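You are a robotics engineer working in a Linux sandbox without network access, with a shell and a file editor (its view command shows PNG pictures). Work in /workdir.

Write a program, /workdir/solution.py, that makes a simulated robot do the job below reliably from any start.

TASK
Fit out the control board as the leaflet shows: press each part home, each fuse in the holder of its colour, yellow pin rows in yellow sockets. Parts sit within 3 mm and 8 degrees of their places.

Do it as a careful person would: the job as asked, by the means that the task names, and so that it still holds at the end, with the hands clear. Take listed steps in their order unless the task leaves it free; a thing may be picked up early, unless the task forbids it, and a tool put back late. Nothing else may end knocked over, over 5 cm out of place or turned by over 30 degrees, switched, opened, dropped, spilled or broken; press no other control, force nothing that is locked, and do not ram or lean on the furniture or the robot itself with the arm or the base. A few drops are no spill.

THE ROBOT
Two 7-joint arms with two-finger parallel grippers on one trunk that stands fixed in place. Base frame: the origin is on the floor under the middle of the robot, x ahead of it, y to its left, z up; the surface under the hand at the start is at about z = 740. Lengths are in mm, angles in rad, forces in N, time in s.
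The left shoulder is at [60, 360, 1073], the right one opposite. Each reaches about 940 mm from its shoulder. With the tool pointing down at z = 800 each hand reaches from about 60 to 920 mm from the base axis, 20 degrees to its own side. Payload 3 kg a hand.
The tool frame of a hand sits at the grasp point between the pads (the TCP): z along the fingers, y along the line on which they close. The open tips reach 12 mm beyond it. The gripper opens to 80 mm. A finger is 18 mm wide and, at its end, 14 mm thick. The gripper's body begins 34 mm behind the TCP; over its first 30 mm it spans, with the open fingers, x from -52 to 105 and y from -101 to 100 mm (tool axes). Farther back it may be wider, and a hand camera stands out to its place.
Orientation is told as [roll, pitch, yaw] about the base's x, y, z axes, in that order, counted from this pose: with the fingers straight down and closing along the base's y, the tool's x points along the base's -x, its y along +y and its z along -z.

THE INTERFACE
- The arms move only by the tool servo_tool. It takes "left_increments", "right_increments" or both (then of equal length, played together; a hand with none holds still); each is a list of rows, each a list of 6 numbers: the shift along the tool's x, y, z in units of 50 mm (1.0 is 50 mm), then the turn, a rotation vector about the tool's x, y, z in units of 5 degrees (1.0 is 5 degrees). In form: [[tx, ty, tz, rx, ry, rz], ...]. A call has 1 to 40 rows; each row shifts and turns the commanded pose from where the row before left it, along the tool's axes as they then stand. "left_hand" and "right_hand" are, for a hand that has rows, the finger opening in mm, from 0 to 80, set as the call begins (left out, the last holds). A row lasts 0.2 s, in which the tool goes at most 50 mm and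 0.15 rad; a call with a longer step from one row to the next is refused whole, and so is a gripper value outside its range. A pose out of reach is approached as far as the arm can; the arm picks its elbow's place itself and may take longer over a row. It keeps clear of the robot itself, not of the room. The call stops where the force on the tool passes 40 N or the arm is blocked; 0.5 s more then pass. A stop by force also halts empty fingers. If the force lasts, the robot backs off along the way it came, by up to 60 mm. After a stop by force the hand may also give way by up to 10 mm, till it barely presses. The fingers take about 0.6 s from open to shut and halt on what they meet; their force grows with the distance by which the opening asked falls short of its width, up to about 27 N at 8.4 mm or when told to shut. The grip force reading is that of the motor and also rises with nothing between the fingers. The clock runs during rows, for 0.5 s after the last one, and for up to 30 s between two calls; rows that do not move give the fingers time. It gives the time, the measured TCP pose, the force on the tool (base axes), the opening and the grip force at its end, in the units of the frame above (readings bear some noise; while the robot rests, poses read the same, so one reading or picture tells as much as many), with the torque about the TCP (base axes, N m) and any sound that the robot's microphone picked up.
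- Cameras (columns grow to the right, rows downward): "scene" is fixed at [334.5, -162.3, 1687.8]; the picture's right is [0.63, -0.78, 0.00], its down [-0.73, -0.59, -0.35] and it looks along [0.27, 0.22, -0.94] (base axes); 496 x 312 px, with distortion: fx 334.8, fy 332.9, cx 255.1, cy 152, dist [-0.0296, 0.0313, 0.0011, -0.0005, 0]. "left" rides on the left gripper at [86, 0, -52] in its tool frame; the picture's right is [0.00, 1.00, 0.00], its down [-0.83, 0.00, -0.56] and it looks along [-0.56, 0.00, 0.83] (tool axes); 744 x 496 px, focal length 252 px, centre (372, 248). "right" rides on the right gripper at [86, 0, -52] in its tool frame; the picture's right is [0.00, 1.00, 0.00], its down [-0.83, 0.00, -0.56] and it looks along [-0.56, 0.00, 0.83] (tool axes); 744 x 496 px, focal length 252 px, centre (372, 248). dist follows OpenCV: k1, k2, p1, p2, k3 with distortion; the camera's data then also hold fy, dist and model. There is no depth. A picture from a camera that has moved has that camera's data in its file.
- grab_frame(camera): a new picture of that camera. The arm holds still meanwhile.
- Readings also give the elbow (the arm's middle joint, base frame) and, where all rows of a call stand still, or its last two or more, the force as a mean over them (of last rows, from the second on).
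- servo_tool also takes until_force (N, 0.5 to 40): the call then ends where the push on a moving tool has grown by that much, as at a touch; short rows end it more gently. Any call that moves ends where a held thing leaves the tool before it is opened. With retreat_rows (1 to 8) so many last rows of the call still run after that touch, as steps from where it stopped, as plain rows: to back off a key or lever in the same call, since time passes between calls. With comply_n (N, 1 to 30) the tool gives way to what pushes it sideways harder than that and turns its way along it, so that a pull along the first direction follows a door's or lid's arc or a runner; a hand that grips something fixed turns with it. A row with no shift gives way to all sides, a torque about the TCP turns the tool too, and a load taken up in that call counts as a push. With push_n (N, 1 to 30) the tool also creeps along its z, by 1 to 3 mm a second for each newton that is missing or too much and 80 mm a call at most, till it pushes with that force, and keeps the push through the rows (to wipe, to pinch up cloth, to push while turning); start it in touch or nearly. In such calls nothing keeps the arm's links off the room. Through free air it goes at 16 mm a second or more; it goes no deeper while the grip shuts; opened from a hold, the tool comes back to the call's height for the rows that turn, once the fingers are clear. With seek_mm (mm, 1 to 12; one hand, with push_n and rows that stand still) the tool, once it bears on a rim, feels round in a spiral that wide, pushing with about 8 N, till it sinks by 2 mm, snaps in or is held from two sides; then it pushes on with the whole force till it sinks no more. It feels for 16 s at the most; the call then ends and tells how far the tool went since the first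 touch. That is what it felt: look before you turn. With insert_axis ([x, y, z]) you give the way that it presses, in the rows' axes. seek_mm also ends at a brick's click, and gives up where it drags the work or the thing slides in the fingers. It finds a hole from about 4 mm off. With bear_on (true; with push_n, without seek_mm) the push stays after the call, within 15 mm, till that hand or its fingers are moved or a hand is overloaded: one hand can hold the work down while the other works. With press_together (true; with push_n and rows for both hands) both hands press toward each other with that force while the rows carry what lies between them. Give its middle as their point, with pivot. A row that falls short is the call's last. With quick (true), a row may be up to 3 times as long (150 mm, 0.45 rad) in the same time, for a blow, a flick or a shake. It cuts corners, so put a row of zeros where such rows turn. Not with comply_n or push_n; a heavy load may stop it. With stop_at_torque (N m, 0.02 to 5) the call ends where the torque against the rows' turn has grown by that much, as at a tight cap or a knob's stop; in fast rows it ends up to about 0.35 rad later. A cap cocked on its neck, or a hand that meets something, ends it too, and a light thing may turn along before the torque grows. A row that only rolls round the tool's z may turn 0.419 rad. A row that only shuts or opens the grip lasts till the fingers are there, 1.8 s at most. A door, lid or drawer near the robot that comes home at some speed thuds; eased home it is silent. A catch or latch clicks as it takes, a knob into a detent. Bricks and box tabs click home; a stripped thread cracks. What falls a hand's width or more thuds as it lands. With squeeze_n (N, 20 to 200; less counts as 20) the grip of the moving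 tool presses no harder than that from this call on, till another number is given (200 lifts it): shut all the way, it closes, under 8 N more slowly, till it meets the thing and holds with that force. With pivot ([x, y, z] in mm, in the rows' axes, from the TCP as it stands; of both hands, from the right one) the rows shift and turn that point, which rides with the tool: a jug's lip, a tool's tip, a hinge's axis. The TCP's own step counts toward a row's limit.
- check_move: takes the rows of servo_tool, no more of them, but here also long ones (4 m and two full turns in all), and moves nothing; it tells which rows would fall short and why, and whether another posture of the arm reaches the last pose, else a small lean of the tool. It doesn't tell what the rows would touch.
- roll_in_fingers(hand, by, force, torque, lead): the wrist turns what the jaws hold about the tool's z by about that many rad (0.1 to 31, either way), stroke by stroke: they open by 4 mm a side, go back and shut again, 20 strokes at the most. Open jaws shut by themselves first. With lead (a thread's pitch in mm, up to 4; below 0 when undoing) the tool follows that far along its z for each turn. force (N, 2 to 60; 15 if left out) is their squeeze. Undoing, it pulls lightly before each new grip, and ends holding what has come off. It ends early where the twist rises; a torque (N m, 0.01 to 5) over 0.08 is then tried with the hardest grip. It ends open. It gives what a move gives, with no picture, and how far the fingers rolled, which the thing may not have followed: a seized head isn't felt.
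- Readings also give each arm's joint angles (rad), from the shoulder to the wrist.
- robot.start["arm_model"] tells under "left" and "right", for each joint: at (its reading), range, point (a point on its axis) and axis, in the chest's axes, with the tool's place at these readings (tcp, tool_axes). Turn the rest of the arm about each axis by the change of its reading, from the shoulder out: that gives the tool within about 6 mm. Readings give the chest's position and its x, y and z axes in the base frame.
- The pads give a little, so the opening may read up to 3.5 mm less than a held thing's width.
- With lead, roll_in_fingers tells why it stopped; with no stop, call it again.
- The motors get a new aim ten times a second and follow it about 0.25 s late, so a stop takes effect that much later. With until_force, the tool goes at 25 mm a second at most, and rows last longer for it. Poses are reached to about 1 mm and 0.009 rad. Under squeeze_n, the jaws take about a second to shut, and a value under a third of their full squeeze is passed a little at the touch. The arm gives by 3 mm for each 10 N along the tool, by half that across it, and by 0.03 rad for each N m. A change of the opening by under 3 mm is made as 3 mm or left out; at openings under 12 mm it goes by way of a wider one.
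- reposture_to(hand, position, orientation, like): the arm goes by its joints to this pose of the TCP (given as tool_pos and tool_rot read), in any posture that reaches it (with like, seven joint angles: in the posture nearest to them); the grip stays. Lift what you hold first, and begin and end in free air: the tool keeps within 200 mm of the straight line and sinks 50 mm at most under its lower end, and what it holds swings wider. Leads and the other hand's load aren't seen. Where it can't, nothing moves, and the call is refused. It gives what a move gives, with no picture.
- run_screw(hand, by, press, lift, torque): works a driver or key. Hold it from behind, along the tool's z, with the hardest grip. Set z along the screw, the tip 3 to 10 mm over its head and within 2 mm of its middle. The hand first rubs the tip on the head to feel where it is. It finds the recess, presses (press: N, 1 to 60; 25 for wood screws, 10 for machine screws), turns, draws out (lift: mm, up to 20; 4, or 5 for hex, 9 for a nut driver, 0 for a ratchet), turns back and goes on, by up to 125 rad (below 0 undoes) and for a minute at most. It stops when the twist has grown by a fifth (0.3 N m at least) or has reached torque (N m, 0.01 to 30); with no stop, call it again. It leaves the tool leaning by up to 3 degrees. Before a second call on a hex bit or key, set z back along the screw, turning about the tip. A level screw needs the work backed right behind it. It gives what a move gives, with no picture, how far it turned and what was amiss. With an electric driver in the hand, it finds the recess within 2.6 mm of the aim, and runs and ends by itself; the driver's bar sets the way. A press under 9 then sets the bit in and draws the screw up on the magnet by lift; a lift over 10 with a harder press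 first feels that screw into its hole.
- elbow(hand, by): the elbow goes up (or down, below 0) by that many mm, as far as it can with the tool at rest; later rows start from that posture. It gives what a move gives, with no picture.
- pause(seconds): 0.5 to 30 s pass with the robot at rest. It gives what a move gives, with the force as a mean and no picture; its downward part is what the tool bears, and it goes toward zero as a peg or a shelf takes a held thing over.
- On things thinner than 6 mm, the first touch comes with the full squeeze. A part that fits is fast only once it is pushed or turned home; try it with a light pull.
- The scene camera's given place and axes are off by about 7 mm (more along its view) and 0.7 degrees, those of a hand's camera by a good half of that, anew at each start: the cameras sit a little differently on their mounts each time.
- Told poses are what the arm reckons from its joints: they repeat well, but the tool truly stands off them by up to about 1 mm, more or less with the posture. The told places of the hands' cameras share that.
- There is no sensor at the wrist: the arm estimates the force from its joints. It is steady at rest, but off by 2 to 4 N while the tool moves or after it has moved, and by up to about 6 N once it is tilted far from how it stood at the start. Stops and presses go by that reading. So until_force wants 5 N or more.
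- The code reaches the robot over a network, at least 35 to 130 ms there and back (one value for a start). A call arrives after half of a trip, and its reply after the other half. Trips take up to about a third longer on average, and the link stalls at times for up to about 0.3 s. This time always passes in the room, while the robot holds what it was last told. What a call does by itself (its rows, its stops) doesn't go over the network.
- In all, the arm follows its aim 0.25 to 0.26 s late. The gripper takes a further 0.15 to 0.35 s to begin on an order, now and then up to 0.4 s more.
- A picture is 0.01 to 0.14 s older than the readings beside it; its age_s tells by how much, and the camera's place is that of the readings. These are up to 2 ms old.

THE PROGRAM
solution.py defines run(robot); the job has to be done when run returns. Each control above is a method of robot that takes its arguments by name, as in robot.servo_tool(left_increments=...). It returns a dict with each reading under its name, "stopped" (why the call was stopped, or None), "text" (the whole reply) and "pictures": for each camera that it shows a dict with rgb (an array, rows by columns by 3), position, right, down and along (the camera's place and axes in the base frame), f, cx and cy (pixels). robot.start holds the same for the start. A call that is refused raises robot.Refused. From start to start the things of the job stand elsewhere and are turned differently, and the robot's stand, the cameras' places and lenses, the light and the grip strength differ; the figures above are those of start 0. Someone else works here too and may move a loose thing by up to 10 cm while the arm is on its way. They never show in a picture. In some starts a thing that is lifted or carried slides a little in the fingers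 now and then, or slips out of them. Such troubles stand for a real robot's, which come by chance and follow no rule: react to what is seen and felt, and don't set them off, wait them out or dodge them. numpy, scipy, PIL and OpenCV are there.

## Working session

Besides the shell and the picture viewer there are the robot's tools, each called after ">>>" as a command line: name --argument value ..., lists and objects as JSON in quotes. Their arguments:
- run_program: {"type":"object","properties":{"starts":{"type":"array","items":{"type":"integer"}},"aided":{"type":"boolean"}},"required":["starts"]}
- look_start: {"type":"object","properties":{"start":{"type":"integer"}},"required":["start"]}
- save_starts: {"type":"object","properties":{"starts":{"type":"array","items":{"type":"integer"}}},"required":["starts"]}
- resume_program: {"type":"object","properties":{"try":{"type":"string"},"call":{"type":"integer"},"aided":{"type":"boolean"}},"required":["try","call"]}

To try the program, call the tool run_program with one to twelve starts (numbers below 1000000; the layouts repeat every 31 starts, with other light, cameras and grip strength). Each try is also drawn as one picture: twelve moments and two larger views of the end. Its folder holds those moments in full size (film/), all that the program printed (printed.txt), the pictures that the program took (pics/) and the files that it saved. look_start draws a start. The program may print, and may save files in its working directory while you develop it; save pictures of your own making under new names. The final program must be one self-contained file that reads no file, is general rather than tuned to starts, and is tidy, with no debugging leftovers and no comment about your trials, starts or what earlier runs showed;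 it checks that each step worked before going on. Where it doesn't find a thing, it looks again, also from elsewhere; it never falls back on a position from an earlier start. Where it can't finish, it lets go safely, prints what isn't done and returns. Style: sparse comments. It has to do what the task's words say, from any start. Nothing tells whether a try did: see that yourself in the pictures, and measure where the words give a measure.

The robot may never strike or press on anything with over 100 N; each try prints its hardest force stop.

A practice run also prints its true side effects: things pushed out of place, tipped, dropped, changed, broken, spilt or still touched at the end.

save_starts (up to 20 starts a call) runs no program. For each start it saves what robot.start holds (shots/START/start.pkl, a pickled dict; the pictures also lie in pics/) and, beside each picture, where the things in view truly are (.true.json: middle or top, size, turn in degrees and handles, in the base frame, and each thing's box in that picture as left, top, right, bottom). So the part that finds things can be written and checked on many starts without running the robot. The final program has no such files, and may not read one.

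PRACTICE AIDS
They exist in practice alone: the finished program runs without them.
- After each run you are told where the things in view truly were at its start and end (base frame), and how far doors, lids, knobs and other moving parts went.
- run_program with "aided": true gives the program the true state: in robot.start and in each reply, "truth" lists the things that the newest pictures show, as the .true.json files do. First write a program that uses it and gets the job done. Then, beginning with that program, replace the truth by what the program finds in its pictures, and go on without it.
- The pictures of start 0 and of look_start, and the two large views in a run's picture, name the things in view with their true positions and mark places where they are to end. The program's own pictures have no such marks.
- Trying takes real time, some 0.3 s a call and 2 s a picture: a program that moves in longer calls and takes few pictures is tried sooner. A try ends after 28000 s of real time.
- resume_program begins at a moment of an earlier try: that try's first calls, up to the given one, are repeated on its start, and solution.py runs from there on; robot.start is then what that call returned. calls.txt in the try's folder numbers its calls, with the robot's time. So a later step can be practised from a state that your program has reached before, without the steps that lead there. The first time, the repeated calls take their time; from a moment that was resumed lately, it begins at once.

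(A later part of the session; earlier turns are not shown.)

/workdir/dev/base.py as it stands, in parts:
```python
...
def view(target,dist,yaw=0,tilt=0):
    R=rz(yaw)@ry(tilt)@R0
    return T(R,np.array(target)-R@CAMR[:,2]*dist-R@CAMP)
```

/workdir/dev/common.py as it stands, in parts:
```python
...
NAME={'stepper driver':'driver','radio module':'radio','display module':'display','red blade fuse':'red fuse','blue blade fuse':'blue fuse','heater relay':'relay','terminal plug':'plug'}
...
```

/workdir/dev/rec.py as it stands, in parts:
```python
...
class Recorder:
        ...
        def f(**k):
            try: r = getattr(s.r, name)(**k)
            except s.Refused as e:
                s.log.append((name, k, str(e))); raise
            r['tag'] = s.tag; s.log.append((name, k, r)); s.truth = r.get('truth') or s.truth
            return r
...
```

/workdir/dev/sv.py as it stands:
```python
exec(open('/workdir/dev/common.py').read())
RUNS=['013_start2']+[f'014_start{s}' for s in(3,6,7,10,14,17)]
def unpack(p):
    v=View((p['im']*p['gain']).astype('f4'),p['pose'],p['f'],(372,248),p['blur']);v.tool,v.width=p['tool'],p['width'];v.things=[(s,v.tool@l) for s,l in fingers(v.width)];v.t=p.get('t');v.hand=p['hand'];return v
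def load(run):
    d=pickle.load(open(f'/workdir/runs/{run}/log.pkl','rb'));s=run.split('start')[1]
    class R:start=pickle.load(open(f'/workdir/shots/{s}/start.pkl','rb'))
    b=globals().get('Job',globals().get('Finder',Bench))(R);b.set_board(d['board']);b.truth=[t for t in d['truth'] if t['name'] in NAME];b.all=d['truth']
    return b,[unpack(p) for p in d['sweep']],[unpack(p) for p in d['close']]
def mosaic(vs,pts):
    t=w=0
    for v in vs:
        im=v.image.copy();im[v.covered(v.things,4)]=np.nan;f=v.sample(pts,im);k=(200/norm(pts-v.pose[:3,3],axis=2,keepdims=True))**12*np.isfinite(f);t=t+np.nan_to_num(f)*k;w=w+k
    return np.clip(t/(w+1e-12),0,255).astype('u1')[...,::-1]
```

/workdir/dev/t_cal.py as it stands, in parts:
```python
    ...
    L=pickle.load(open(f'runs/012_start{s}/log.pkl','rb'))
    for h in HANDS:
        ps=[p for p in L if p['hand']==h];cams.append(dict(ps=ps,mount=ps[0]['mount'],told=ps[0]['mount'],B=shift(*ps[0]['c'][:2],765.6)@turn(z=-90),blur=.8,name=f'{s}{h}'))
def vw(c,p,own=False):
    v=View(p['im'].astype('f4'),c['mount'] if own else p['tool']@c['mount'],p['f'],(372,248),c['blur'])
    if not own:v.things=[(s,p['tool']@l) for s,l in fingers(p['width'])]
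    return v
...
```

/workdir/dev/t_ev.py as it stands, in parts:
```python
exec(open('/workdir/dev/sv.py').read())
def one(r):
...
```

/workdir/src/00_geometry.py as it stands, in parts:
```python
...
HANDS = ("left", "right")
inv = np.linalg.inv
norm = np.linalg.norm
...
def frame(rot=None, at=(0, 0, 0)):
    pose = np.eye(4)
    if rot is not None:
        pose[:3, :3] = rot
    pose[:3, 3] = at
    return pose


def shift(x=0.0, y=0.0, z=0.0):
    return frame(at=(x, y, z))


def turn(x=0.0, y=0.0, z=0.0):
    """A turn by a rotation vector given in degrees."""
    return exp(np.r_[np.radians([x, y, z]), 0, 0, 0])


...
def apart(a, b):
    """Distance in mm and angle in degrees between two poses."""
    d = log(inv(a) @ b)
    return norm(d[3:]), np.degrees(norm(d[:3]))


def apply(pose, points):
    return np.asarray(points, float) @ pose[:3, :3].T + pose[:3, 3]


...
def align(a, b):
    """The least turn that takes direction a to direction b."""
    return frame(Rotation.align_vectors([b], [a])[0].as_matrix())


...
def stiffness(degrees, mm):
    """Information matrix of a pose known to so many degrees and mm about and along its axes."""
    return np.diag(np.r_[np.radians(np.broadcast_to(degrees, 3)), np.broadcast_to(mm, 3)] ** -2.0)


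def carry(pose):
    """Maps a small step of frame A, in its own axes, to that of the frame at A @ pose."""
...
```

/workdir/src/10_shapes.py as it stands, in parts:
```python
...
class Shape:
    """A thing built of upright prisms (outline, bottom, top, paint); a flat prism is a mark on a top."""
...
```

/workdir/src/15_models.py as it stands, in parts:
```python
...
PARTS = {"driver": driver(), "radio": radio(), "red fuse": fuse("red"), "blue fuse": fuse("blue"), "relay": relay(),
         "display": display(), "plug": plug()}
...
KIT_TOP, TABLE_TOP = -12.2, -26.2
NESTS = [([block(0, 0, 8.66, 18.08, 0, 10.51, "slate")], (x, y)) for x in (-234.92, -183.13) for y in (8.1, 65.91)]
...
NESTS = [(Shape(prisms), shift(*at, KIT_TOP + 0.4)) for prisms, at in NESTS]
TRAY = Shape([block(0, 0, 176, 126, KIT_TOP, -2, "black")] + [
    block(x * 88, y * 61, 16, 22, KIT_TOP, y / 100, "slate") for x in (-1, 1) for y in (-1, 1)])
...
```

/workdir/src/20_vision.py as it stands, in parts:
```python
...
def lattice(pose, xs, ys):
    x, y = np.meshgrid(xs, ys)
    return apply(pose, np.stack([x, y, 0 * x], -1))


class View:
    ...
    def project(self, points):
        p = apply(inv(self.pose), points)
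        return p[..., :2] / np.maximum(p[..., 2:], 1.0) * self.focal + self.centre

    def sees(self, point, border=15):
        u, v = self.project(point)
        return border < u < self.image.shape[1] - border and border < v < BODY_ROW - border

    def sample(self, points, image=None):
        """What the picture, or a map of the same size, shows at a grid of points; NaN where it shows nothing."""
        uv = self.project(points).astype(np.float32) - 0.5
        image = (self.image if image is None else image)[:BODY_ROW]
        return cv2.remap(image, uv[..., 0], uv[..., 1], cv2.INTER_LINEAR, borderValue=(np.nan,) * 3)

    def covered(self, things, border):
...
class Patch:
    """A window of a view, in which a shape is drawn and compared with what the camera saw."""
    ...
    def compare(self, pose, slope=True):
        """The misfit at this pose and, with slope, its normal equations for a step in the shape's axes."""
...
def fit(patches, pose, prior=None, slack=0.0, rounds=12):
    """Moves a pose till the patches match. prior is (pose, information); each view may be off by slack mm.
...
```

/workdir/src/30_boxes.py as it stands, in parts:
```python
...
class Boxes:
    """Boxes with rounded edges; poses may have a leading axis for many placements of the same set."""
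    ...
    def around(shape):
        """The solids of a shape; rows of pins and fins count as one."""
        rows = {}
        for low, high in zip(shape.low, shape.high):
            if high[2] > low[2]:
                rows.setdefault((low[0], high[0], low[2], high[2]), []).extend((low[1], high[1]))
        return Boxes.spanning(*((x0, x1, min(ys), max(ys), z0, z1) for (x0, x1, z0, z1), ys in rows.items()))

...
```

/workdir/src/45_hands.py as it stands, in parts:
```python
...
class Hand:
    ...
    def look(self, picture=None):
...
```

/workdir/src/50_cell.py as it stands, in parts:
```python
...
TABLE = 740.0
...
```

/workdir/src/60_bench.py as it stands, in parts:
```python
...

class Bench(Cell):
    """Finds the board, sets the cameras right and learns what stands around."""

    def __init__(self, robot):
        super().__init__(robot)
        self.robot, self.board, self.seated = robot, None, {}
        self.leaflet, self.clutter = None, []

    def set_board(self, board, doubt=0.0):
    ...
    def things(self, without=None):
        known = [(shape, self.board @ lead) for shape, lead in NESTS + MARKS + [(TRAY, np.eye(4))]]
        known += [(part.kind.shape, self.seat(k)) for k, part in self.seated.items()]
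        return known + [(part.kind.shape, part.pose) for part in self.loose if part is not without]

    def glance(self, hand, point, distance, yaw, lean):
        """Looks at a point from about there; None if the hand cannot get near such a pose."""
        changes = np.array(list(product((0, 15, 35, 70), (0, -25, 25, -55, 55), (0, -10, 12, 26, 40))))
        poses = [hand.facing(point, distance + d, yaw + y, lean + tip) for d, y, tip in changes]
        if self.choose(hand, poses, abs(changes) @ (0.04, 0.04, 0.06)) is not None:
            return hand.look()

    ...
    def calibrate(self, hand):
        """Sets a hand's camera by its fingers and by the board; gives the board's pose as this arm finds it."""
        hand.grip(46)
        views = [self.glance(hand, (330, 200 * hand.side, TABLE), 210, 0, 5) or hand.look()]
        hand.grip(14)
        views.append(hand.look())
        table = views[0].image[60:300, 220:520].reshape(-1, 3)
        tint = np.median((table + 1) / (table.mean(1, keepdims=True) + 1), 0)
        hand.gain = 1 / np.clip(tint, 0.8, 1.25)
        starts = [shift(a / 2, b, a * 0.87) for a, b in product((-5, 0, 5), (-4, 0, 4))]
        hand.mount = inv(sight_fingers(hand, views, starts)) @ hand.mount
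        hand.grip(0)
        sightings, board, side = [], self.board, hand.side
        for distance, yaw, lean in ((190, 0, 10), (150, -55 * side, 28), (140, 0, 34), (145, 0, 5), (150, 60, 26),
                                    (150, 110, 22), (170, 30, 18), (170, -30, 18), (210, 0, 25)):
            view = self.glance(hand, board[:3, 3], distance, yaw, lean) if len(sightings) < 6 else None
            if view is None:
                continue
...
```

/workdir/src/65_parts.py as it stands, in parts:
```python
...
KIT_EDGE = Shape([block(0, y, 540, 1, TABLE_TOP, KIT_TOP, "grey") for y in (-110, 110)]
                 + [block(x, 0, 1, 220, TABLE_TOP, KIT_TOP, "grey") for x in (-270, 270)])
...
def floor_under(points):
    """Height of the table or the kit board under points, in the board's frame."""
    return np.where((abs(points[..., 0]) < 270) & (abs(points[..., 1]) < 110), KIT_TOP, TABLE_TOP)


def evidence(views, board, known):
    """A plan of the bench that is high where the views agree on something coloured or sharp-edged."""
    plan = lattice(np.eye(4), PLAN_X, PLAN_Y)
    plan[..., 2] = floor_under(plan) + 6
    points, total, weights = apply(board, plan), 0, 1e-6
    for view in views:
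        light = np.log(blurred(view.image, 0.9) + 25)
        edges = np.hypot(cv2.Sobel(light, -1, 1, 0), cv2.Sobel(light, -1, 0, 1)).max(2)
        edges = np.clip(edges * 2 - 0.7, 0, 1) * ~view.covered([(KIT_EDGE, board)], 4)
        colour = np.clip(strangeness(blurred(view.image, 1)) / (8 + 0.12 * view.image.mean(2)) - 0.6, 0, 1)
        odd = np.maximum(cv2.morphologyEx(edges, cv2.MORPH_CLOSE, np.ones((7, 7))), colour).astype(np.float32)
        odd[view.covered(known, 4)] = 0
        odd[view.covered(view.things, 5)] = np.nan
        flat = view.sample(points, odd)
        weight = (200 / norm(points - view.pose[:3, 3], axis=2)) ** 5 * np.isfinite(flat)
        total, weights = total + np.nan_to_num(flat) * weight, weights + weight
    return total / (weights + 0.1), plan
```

View /workdir/v/a.png

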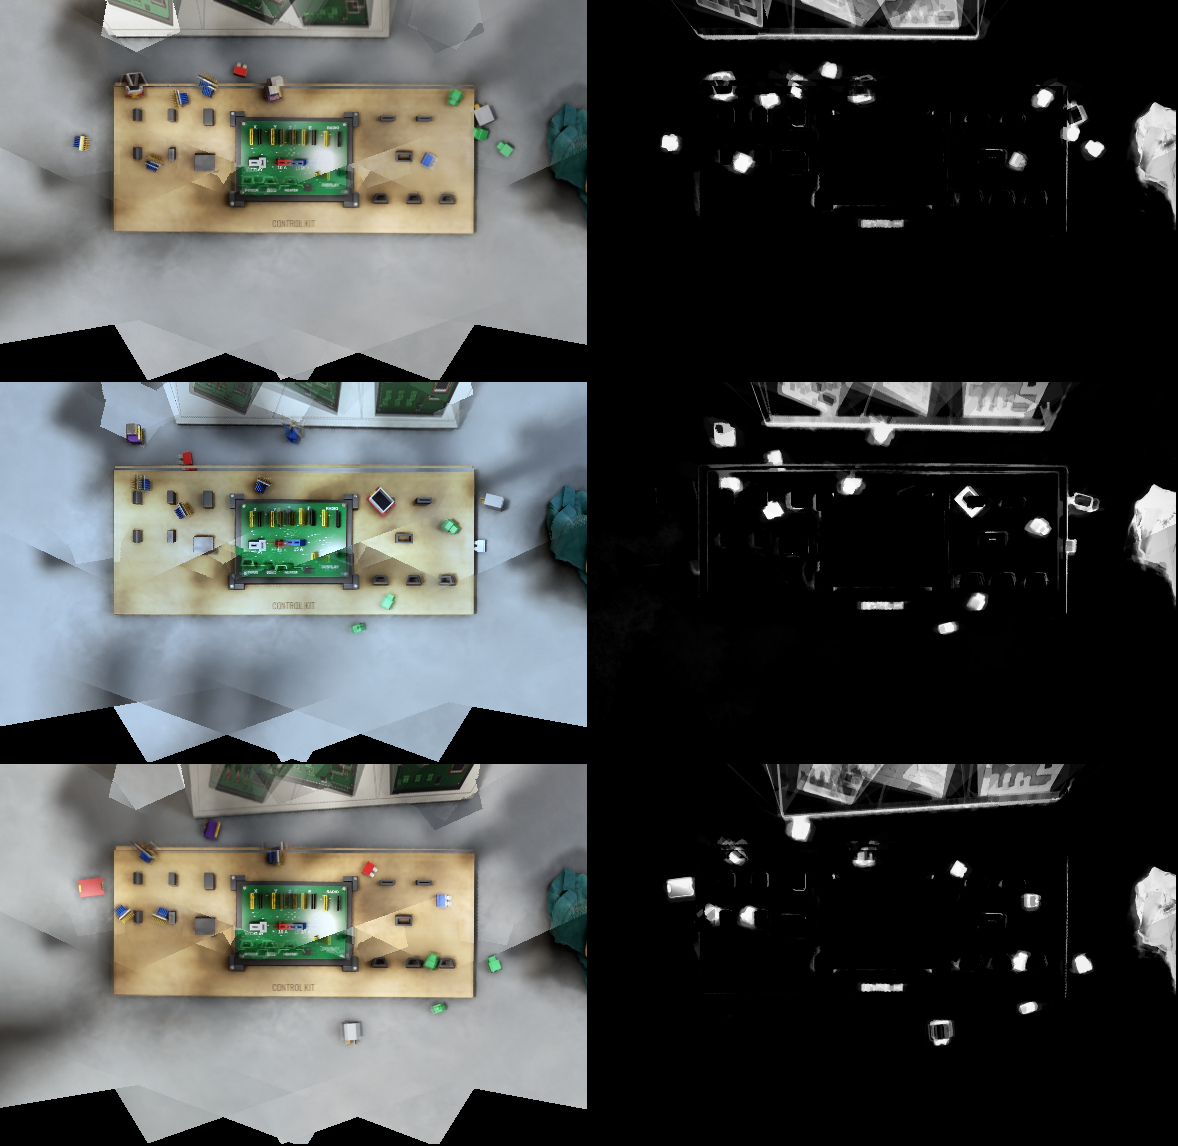

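```bash
cd /workdir && python - <<'E'
p='src/65_parts.py';s=open(p).read()
s=s.replace('''        edges = np.clip(edges * 2 - 0.7, 0, 1) * ~view.covered([(KIT_EDGE, board)], 4)
''','''        edges = np.clip(edges * 2 - 0.7, 0, 1) * ~view.covered([(KIT_EDGE, board)] + known, 4)
''').replace('''        odd[view.covered(known, 4)] = 0
''','''        odd[view.covered([(TRAY, board)] + known[len(NESTS):], 4)] = 0
''')
s+='''

class Kind:
    """A sort of part, with the ways in which it can lie on a flat top."""

    def __init__(self, name):
        self.name, self.shape = name, Shape(PARTS[name])
        self.boxes = Boxes.around(self.shape)
        self.twins = [np.eye(4), turn(z=180)] if "fuse" in name else [np.eye(4)]
        low, high = self.shape.low, self.shape.high
        self.weight = np.average((low + high) / 2, 0, (high - low).prod(1))
        planes, downs = ConvexHull(self.shape.verts).equations, []
        for plane in planes:
            down = plane[:3]
            foot = self.weight - down * (down @ self.weight + plane[3])
            fresh = all(apply(twin, down) @ other < 0.995 for other in downs for twin in self.twins)
            if fresh and (planes @ np.r_[foot, 1]).max() < 0.3:
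                downs.append(down)
        self.rests = [align(down, (0, 0, -1)) for down in downs]

    def lying(self, turned, at, floor):
        pose = shift(*at) @ turned @ shift(*-self.shape.centre)
        return shift(z=floor - apply(pose, self.shape.verts)[:, 2].min()) @ pose

    def differ(self, a, b):
        centre = shift(*self.shape.centre)
        return min((apart(a @ twin @ centre, b @ centre) for twin in self.twins), key=lambda d: d[1])


class Part:
    """A part as last seen; its pose is in the base frame, or in the tool's while it is held."""

    def __init__(self, kind, pose, gain=0.0):
        self.kind, self.pose, self.gain = kind, pose, gain

    @property
    def middle(self):
        return apply(self.pose, self.kind.shape.centre)


def held_still(kind, pose, degrees, mm):
    """A prior on a pose, its spreads given in the base's axes about the part's middle."""
    link = carry(shift(*kind.shape.centre) @ frame(pose[:3, :3].T))
    return pose, link.T @ stiffness(degrees, mm) @ link


def recognise(guesses, views, things, at, reach=21):
    """Fits guesses (kind, prior) to views of a spot, ever finer; gives the best as parts, the best first."""
    window = at + np.array(list(product((-reach, reach), (-reach, reach), (-9, 11))))
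    for step, count, keep in ((3, 2, 14), (2, 3, 4), (1, 4, 4)):
        patches, fitted = {}, []
        for kind, prior in guesses:
            if kind not in patches:
                patches[kind] = [Patch(view, kind.shape, window, 2, step, 3 if step == 1 else 2, things + view.things,
                                       plain=1, strict=0.3 if step == 1 else 1) for view in views[:count]]
            pose, cost, _ = fit(patches[kind], prior[0], prior, 0.3 * (step < 3), 4 if step == 3 else 10)
            fitted.append((cost, kind, pose))
        best = []
        for cost, kind, pose in sorted(fitted, key=lambda f: f[0]):
            same = [other for _, sort, other in best if sort is kind]
            if len(best) < keep and len(same) < 8 and all(kind.differ(pose, other)[1] > 15 for other in same):
                best.append((cost, kind, pose))
        guesses = [(kind, held_still(kind, pose, 8, 4)) for _, kind, pose in best]
    bare = sum(patch.compare(None, False)[0] for patch in patches[kind if kind in patches else best[0][1]] if not patch.empty)
    return [Part(kind, pose, 1 - cost / max(bare, 1)) for cost, kind, pose in best]


def resting_guesses(kinds, at, floor):
    return [(kind, held_still(kind, kind.lying(turn(z=yaw) @ rest, at, floor), (4, 4, 20), (5, 5, 1)))
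            for kind in kinds for rest in kind.rests for yaw in range(0, 360, 30)]


def tumbled_guesses(kinds, at, count=260):
    k = np.arange(count) + 0.5
    near, far = np.sqrt(k / count), np.sqrt(1 - k / count)
    a, b = 2 * np.pi * k / np.sqrt(2), 2 * np.pi * k / 1.533751168755204
    turns = Rotation.from_quat(np.c_[near * np.sin(a), near * np.cos(a), far * np.sin(b), far * np.cos(b)]).as_matrix()
    return [(kind, held_still(kind, frame(turned, at) @ shift(*-kind.shape.centre), 20, 4)) for kind in kinds for turned in turns]


def best_views(views, at):
    """The views that show a spot, the nearest first."""
    def shows(view):
        u, v = view.project(at).astype(int)
        return view.sees(at, 28) and not view.covered(view.things, 14)[v, u]

    return sorted(filter(shows, views), key=lambda view: norm(view.pose[:3, 3] - at))
'''
open(p,'w').write(s)

p='src/60_bench.py';s=open(p).read()
s=s.replace('''        views = [self.glance(hand, (330, 200 * hand.side, TABLE), 210, 0, 5) or hand.look()]
''','''        views = [self.glance(hand, apply(self.board, (-150 * hand.side, -250, TABLE_TOP)), 210, 0, 5) or hand.look()]
''')
s=s.replace('''        table = views[0].image[60:300, 220:520].reshape(-1, 3)
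        tint = np.median((table + 1) / (table.mean(1, keepdims=True) + 1), 0)
        hand.gain = 1 / np.clip(tint, 0.8, 1.25)
''','''        hand.gain = white_balance(views[0], self.board)
''')
s=s.replace('''class Bench(Cell):''','''def white_balance(view, board):
    """The gains that make the table in front of the kit board grey."""
    table = view.sample(lattice(board @ shift(z=TABLE_TOP), np.arange(-330, 330, 5), np.arange(-260, -140, 5))) + 1
    tint = np.nanmedian((table / table.mean(2, keepdims=True)).reshape(-1, 3), 0)
    return 1 / np.clip(np.nan_to_num(tint, nan=1), 0.8, 1.25)


class Bench(Cell):''')
open(p,'w').write(s)
p='dev/sv.py';s=open(p).read()
s=s.replace("    return b,[unpack","""    for h in HANDS:
        ps=[p for p in d['sweep'] if p['hand']==h];g=white_balance(unpack(dict(ps[1],gain=1)),b.board)
        for p in d['sweep']+d['close']:
            if p['hand']==h:p['gain']=g
    return b,[unpack""")
open(p,'w').write(s)
E
cat > dev/t_rec.py <<'E'
exec(open('/workdir/dev/sv.py').read())
K={n:Kind(n) for n in PARTS};print({n:len(k.rests) for n,k in K.items()})
def err(P,t):
    M=P.pose;tilt=np.degrees(np.arccos(M[2,2]));yaw=np.degrees(np.arctan2(M[1,0],M[0,0]));m=180 if 'fuse' in P.kind.name else 360
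    return norm(P.middle-t['centre']),abs(tilt-t['tilt']),abs((yaw-t['yaw']+m/2)%m-m/2)*(abs(M[2,0])<.9)
def one(r):
    b,vs,cl=load(r);out=[];seen=[]
    for t in b.truth:
        c=np.array(t['centre'])
        if any(norm(c-s)<5 for s in seen):continue
        seen.append(c);k=K[NAME[t['name']]];V=best_views(cl+vs,c)[:4];t0=time.time();fl=b.board[2,3]+floor_under(apply(inv(b.board),c))
        res=recognise(resting_guesses([k],c+(2,-2,0),fl),V,b.things(),c);e=err(res[0],t);tag=''
        if e[0]>2.5 or max(e[1:])>8:
            tag='tumbled %.2f'%res[0].gain;res=recognise(tumbled_guesses([k],c+(2,-2,0)),V,b.things(),c);e=err(res[0],t)
        if tag or res[0].gain-res[1].gain<.03:print(r[4:],k.name,c,t['tilt'],[round(p.gain,2) for p in res],np.array(e),tag,round(time.time()-t0,1),flush=True)
        out.append((k.name,res[0].pose,res[0].gain,e,t))
    return out
if __name__=='__main__':
    with Pool(2) as p:res=p.map(one,RUNS,1)
    pickle.dump(res,open('dev/poses.pkl','wb'))
    for n in K:print(n,np.percentile([o[2] for r in res for o in r if o[0]==n],[0,25,50,100]),np.median([o[3] for r in res for o in r if o[0]==n],0))
E
export OMP_NUM_THREADS=1; time python dev/t_rec.py
```

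```text
{'driver': 6, 'radio': 10, 'red fuse': 4, 'blue fuse': 4, 'relay': 6, 'display': 6, 'plug': 8}
start3 driver [713. 263. 761.] 105 [np.float64(0.18), np.float64(0.18), np.float64(-0.08), np.float64(-0.09)] [1.   0.34 0.  ]  6.1
start2 driver [760. 137. 761.] 105 [np.float64(0.44), np.float64(0.42), np.float64(0.2), np.float64(0.16)] [0.84 0.25 0.  ]  4.0
start3 driver [838.  33. 750.] 105 [np.float64(0.04), np.float64(0.04), np.float64(0.03), np.float64(-0.01)] [ 5.62 12.11  0.  ] tumbled 0.03 6.8
start3 driver [727. 223. 761.] 105 [np.float64(0.22), np.float64(0.21), np.float64(0.08), np.float64(0.08)] [1.26 0.07 0.  ]  5.3
start3 display [805.  16. 761.] 0 [np.float64(0.2), np.float64(0.18), np.float64(-0.27), np.float64(-0.29)] [2.23 0.17 0.81]  2.5
start2 display [763. 251. 754.] 25 [np.float64(0.59), np.float64(0.47), np.float64(-0.21), np.float64(-0.25)] [1.16 0.82 1.1 ] tumbled -0.31 9.4
start3 red fuse [ 833. -144.  742.] 87 [np.float64(0.79), np.float64(0.79)] [ 7.44 12.2   1.54] tumbled 0.79 5.8
start2 red fuse [791.  89. 742.] 87 [np.float64(0.87), np.float64(0.81)] [2.77 0.09 0.17] tumbled 0.87 5.2
start3 blue fuse [ 651. -192.  756.] 87 [np.float64(0.49), np.float64(0.46)] [2.51 1.06 0.51] tumbled 0.49 8.8
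start2 blue fuse [ 653. -194.  756.] 87 [np.float64(0.73), np.float64(0.72), np.float64(0.64)] [3.36 0.9  0.32] tumbled 0.73 9.7
start3 relay [598.  72. 762.] 90 [np.float64(-0.25), np.float64(-0.26), np.float64(-0.51), np.float64(-0.54)] [4.45 3.64 0.  ] tumbled -0.25 7.5
start2 relay [ 725. -274.  748.] 90 [np.float64(-0.18), np.float64(-0.18), np.float64(-0.18), np.float64(-0.19)] [3.12 3.22 0.57] tumbled -0.18 8.4
start2 plug [ 694. -269.  752.] 142 [np.float64(0.61), np.float64(0.56), np.float64(0.47), np.float64(0.35)] [4.05 0.31 0.38] tumbled 0.61 10.9
start6 driver [756. 136. 761.] 105 [np.float64(0.29), np.float64(0.06), np.float64(-0.14)] [0.39 0.04 0.  ] tumbled 0.12 13.5
start7 driver [866.  61. 750.] 105 [np.float64(0.41), np.float64(0.39), np.float64(0.16), np.float64(0.1)] [0.75 1.76 0.17]  2.3
start7 driver [789. 108. 761.] 105 [np.float64(0.46), np.float64(0.45), np.float64(0.23), np.float64(0.22)] [1.68 0.04 0.  ]  4.1
start6 radio [813. -99. 747.] 180 [np.float64(0.51), np.float64(0.43), np.float64(0.32), np.float64(0.29)] [3.61 5.82 1.94] tumbled 0.50 8.6
start6 display [ 762. -144.  754.] 26 [np.float64(0.57), np.float64(0.56), np.float64(-0.23), np.float64(-0.25)] [  1.63   0.58 179.62] tumbled 0.57 8.0
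start7 display [763. -70. 762.] 2 [np.float64(0.63), np.float64(0.62), np.float64(-0.18)] [  3.07   0.04 179.28] tumbled 0.63 12.3
start7 red fuse [831. 224. 742.] 87 [np.float64(0.79), np.float64(0.78), np.float64(0.68), np.float64(0.67)] [0.29 0.44 0.09]  1.8
start6 blue fuse [ 567. -173.  756.] 87 [np.float64(0.46), np.float64(0.45), np.float64(0.38)] [2.44 0.04 0.17] tumbled 0.47 8.6
start7 blue fuse [ 698. -218.  742.] 86 [np.float64(0.72), np.float64(0.69)] [ 7.42 27.4   0.19] tumbled 0.72 9.9
start6 plug [572.  71. 760.] 90 [np.float64(0.67), np.float64(0.65), np.float64(0.63), np.float64(0.59)] [0.97 1.54 0.68]  3.3
start10 driver [664. 260. 761.] 105 [np.float64(0.13), np.float64(0.13), np.float64(0.03), np.float64(-0.0)] [1.67 1.71 0.  ]  5.8
start7 plug [575. -35. 751.] 180 [np.float64(0.6), np.float64(0.53), np.float64(0.49), np.float64(0.37)] [4.45 1.09 0.26] tumbled 0.60 9.9
start10 display [706. 365. 747.] 180 [np.float64(0.92), np.float64(0.9), np.float64(0.65), np.float64(0.63)] [1.47 0.71 1.16]  3.8
start10 blue fuse [ 690. -165.  756.] 87 [np.float64(0.82), np.float64(0.81)] [6.81 8.2  0.4 ] tumbled 0.82 8.4
start14 display [781. 270. 747.] 0 [np.float64(0.42), np.float64(0.35), np.float64(-0.23), np.float64(-0.32)] [3.   0.72 0.34] tumbled 0.42 9.4
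start14 red fuse [745. 121. 756.] 87 [np.float64(0.56), np.float64(0.53), np.float64(0.39)] [0.84 0.86 0.24]  2.5
start10 relay [490. -27. 748.] 90 [np.float64(-0.4), np.float64(-0.55), np.float64(-0.56), np.float64(-0.6)] [ 13.38  85.39 179.64] tumbled -0.55 8.7
start14 relay [561. -49. 762.] 90 [np.float64(-0.11), np.float64(-0.11), np.float64(-0.12), np.float64(-0.17)] [11.36 88.87  0.49] tumbled -0.12 10.1
start10 plug [ 529. -158.  751.] 180 [np.float64(0.8), np.float64(0.72), np.float64(0.54), np.float64(0.51)] [2.89 0.59 0.23] tumbled 0.80 12.1
start14 plug [ 696. -223.  746.] 90 [np.float64(0.48), np.float64(0.45), np.float64(0.42), np.float64(0.41)] [3.74 9.79 2.14] tumbled 0.51 7.9
start17 driver [809. 160. 761.] 105 [np.float64(0.37), np.float64(0.37), np.float64(0.09), np.float64(0.09)] [0.62 0.36 0.  ]  3.4
start17 driver [728. 242. 751.] 0 [np.float64(-0.05), np.float64(-0.08), np.float64(-0.11), np.float64(-0.17)] [ 3.24 25.46 85.22] tumbled -0.12 9.9
start17 driver [ 722. -175.  761.] 105 [np.float64(0.45), np.float64(0.43), np.float64(0.18), np.float64(0.18)] [0.78 0.69 0.  ]  3.8
start17 radio [ 859. -200.  747.] 180 [np.float64(0.53), np.float64(0.44), np.float64(0.16), np.float64(0.16)] [2.87 5.21 0.49] tumbled 0.53 9.9
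start17 display [805. -89. 761.] 0 [np.float64(0.52), np.float64(0.49), np.float64(-0.18), np.float64(-0.18)] [2.47 0.41 0.85]  2.7
start17 red fuse [790. -26. 756.] 87 [np.float64(0.53), np.float64(0.48)] [2.94 0.58 0.88] tumbled 0.53 6.8
start17 blue fuse [ 791. -266.  756.] 87 [np.float64(0.82), np.float64(0.75), np.float64(0.62), np.float64(0.6)] [3.51 1.81 1.02] tumbled 0.82 9.8
start17 relay [ 617. -264.  762.] 90 [np.float64(-0.3), np.float64(-0.35), np.float64(-0.47), np.float64(-0.56)] [13.87 70.41  1.18] tumbled -0.14 10.4
start17 plug [ 556. -357.  748.] 90 [np.float64(0.78), np.float64(0.75), np.float64(0.63), np.float64(0.6)] [1.72 0.01 0.  ]  3.1
driver [-0.05  0.3   0.39  0.6 ] [1.08 0.47 0.  ]
radio [0.12 0.21 0.4  0.53] [1.4  2.16 0.49]
red fuse [0.53 0.64 0.79 0.87] [1.58 0.58 0.24]
blue fuse [0.46 0.57 0.72 0.82] [3.36 1.06 0.32]
relay [-0.61 -0.35 -0.25 -0.11] [4.45 3.64 0.49]
display [0.2  0.47 0.57 0.92] [2.23 0.58 1.1 ]
plug [0.43 0.63 0.68 0.82] [1.66 1.34 0.51]
real	4m22.157s
user	7m36.510s
sys	0m1.449s
```

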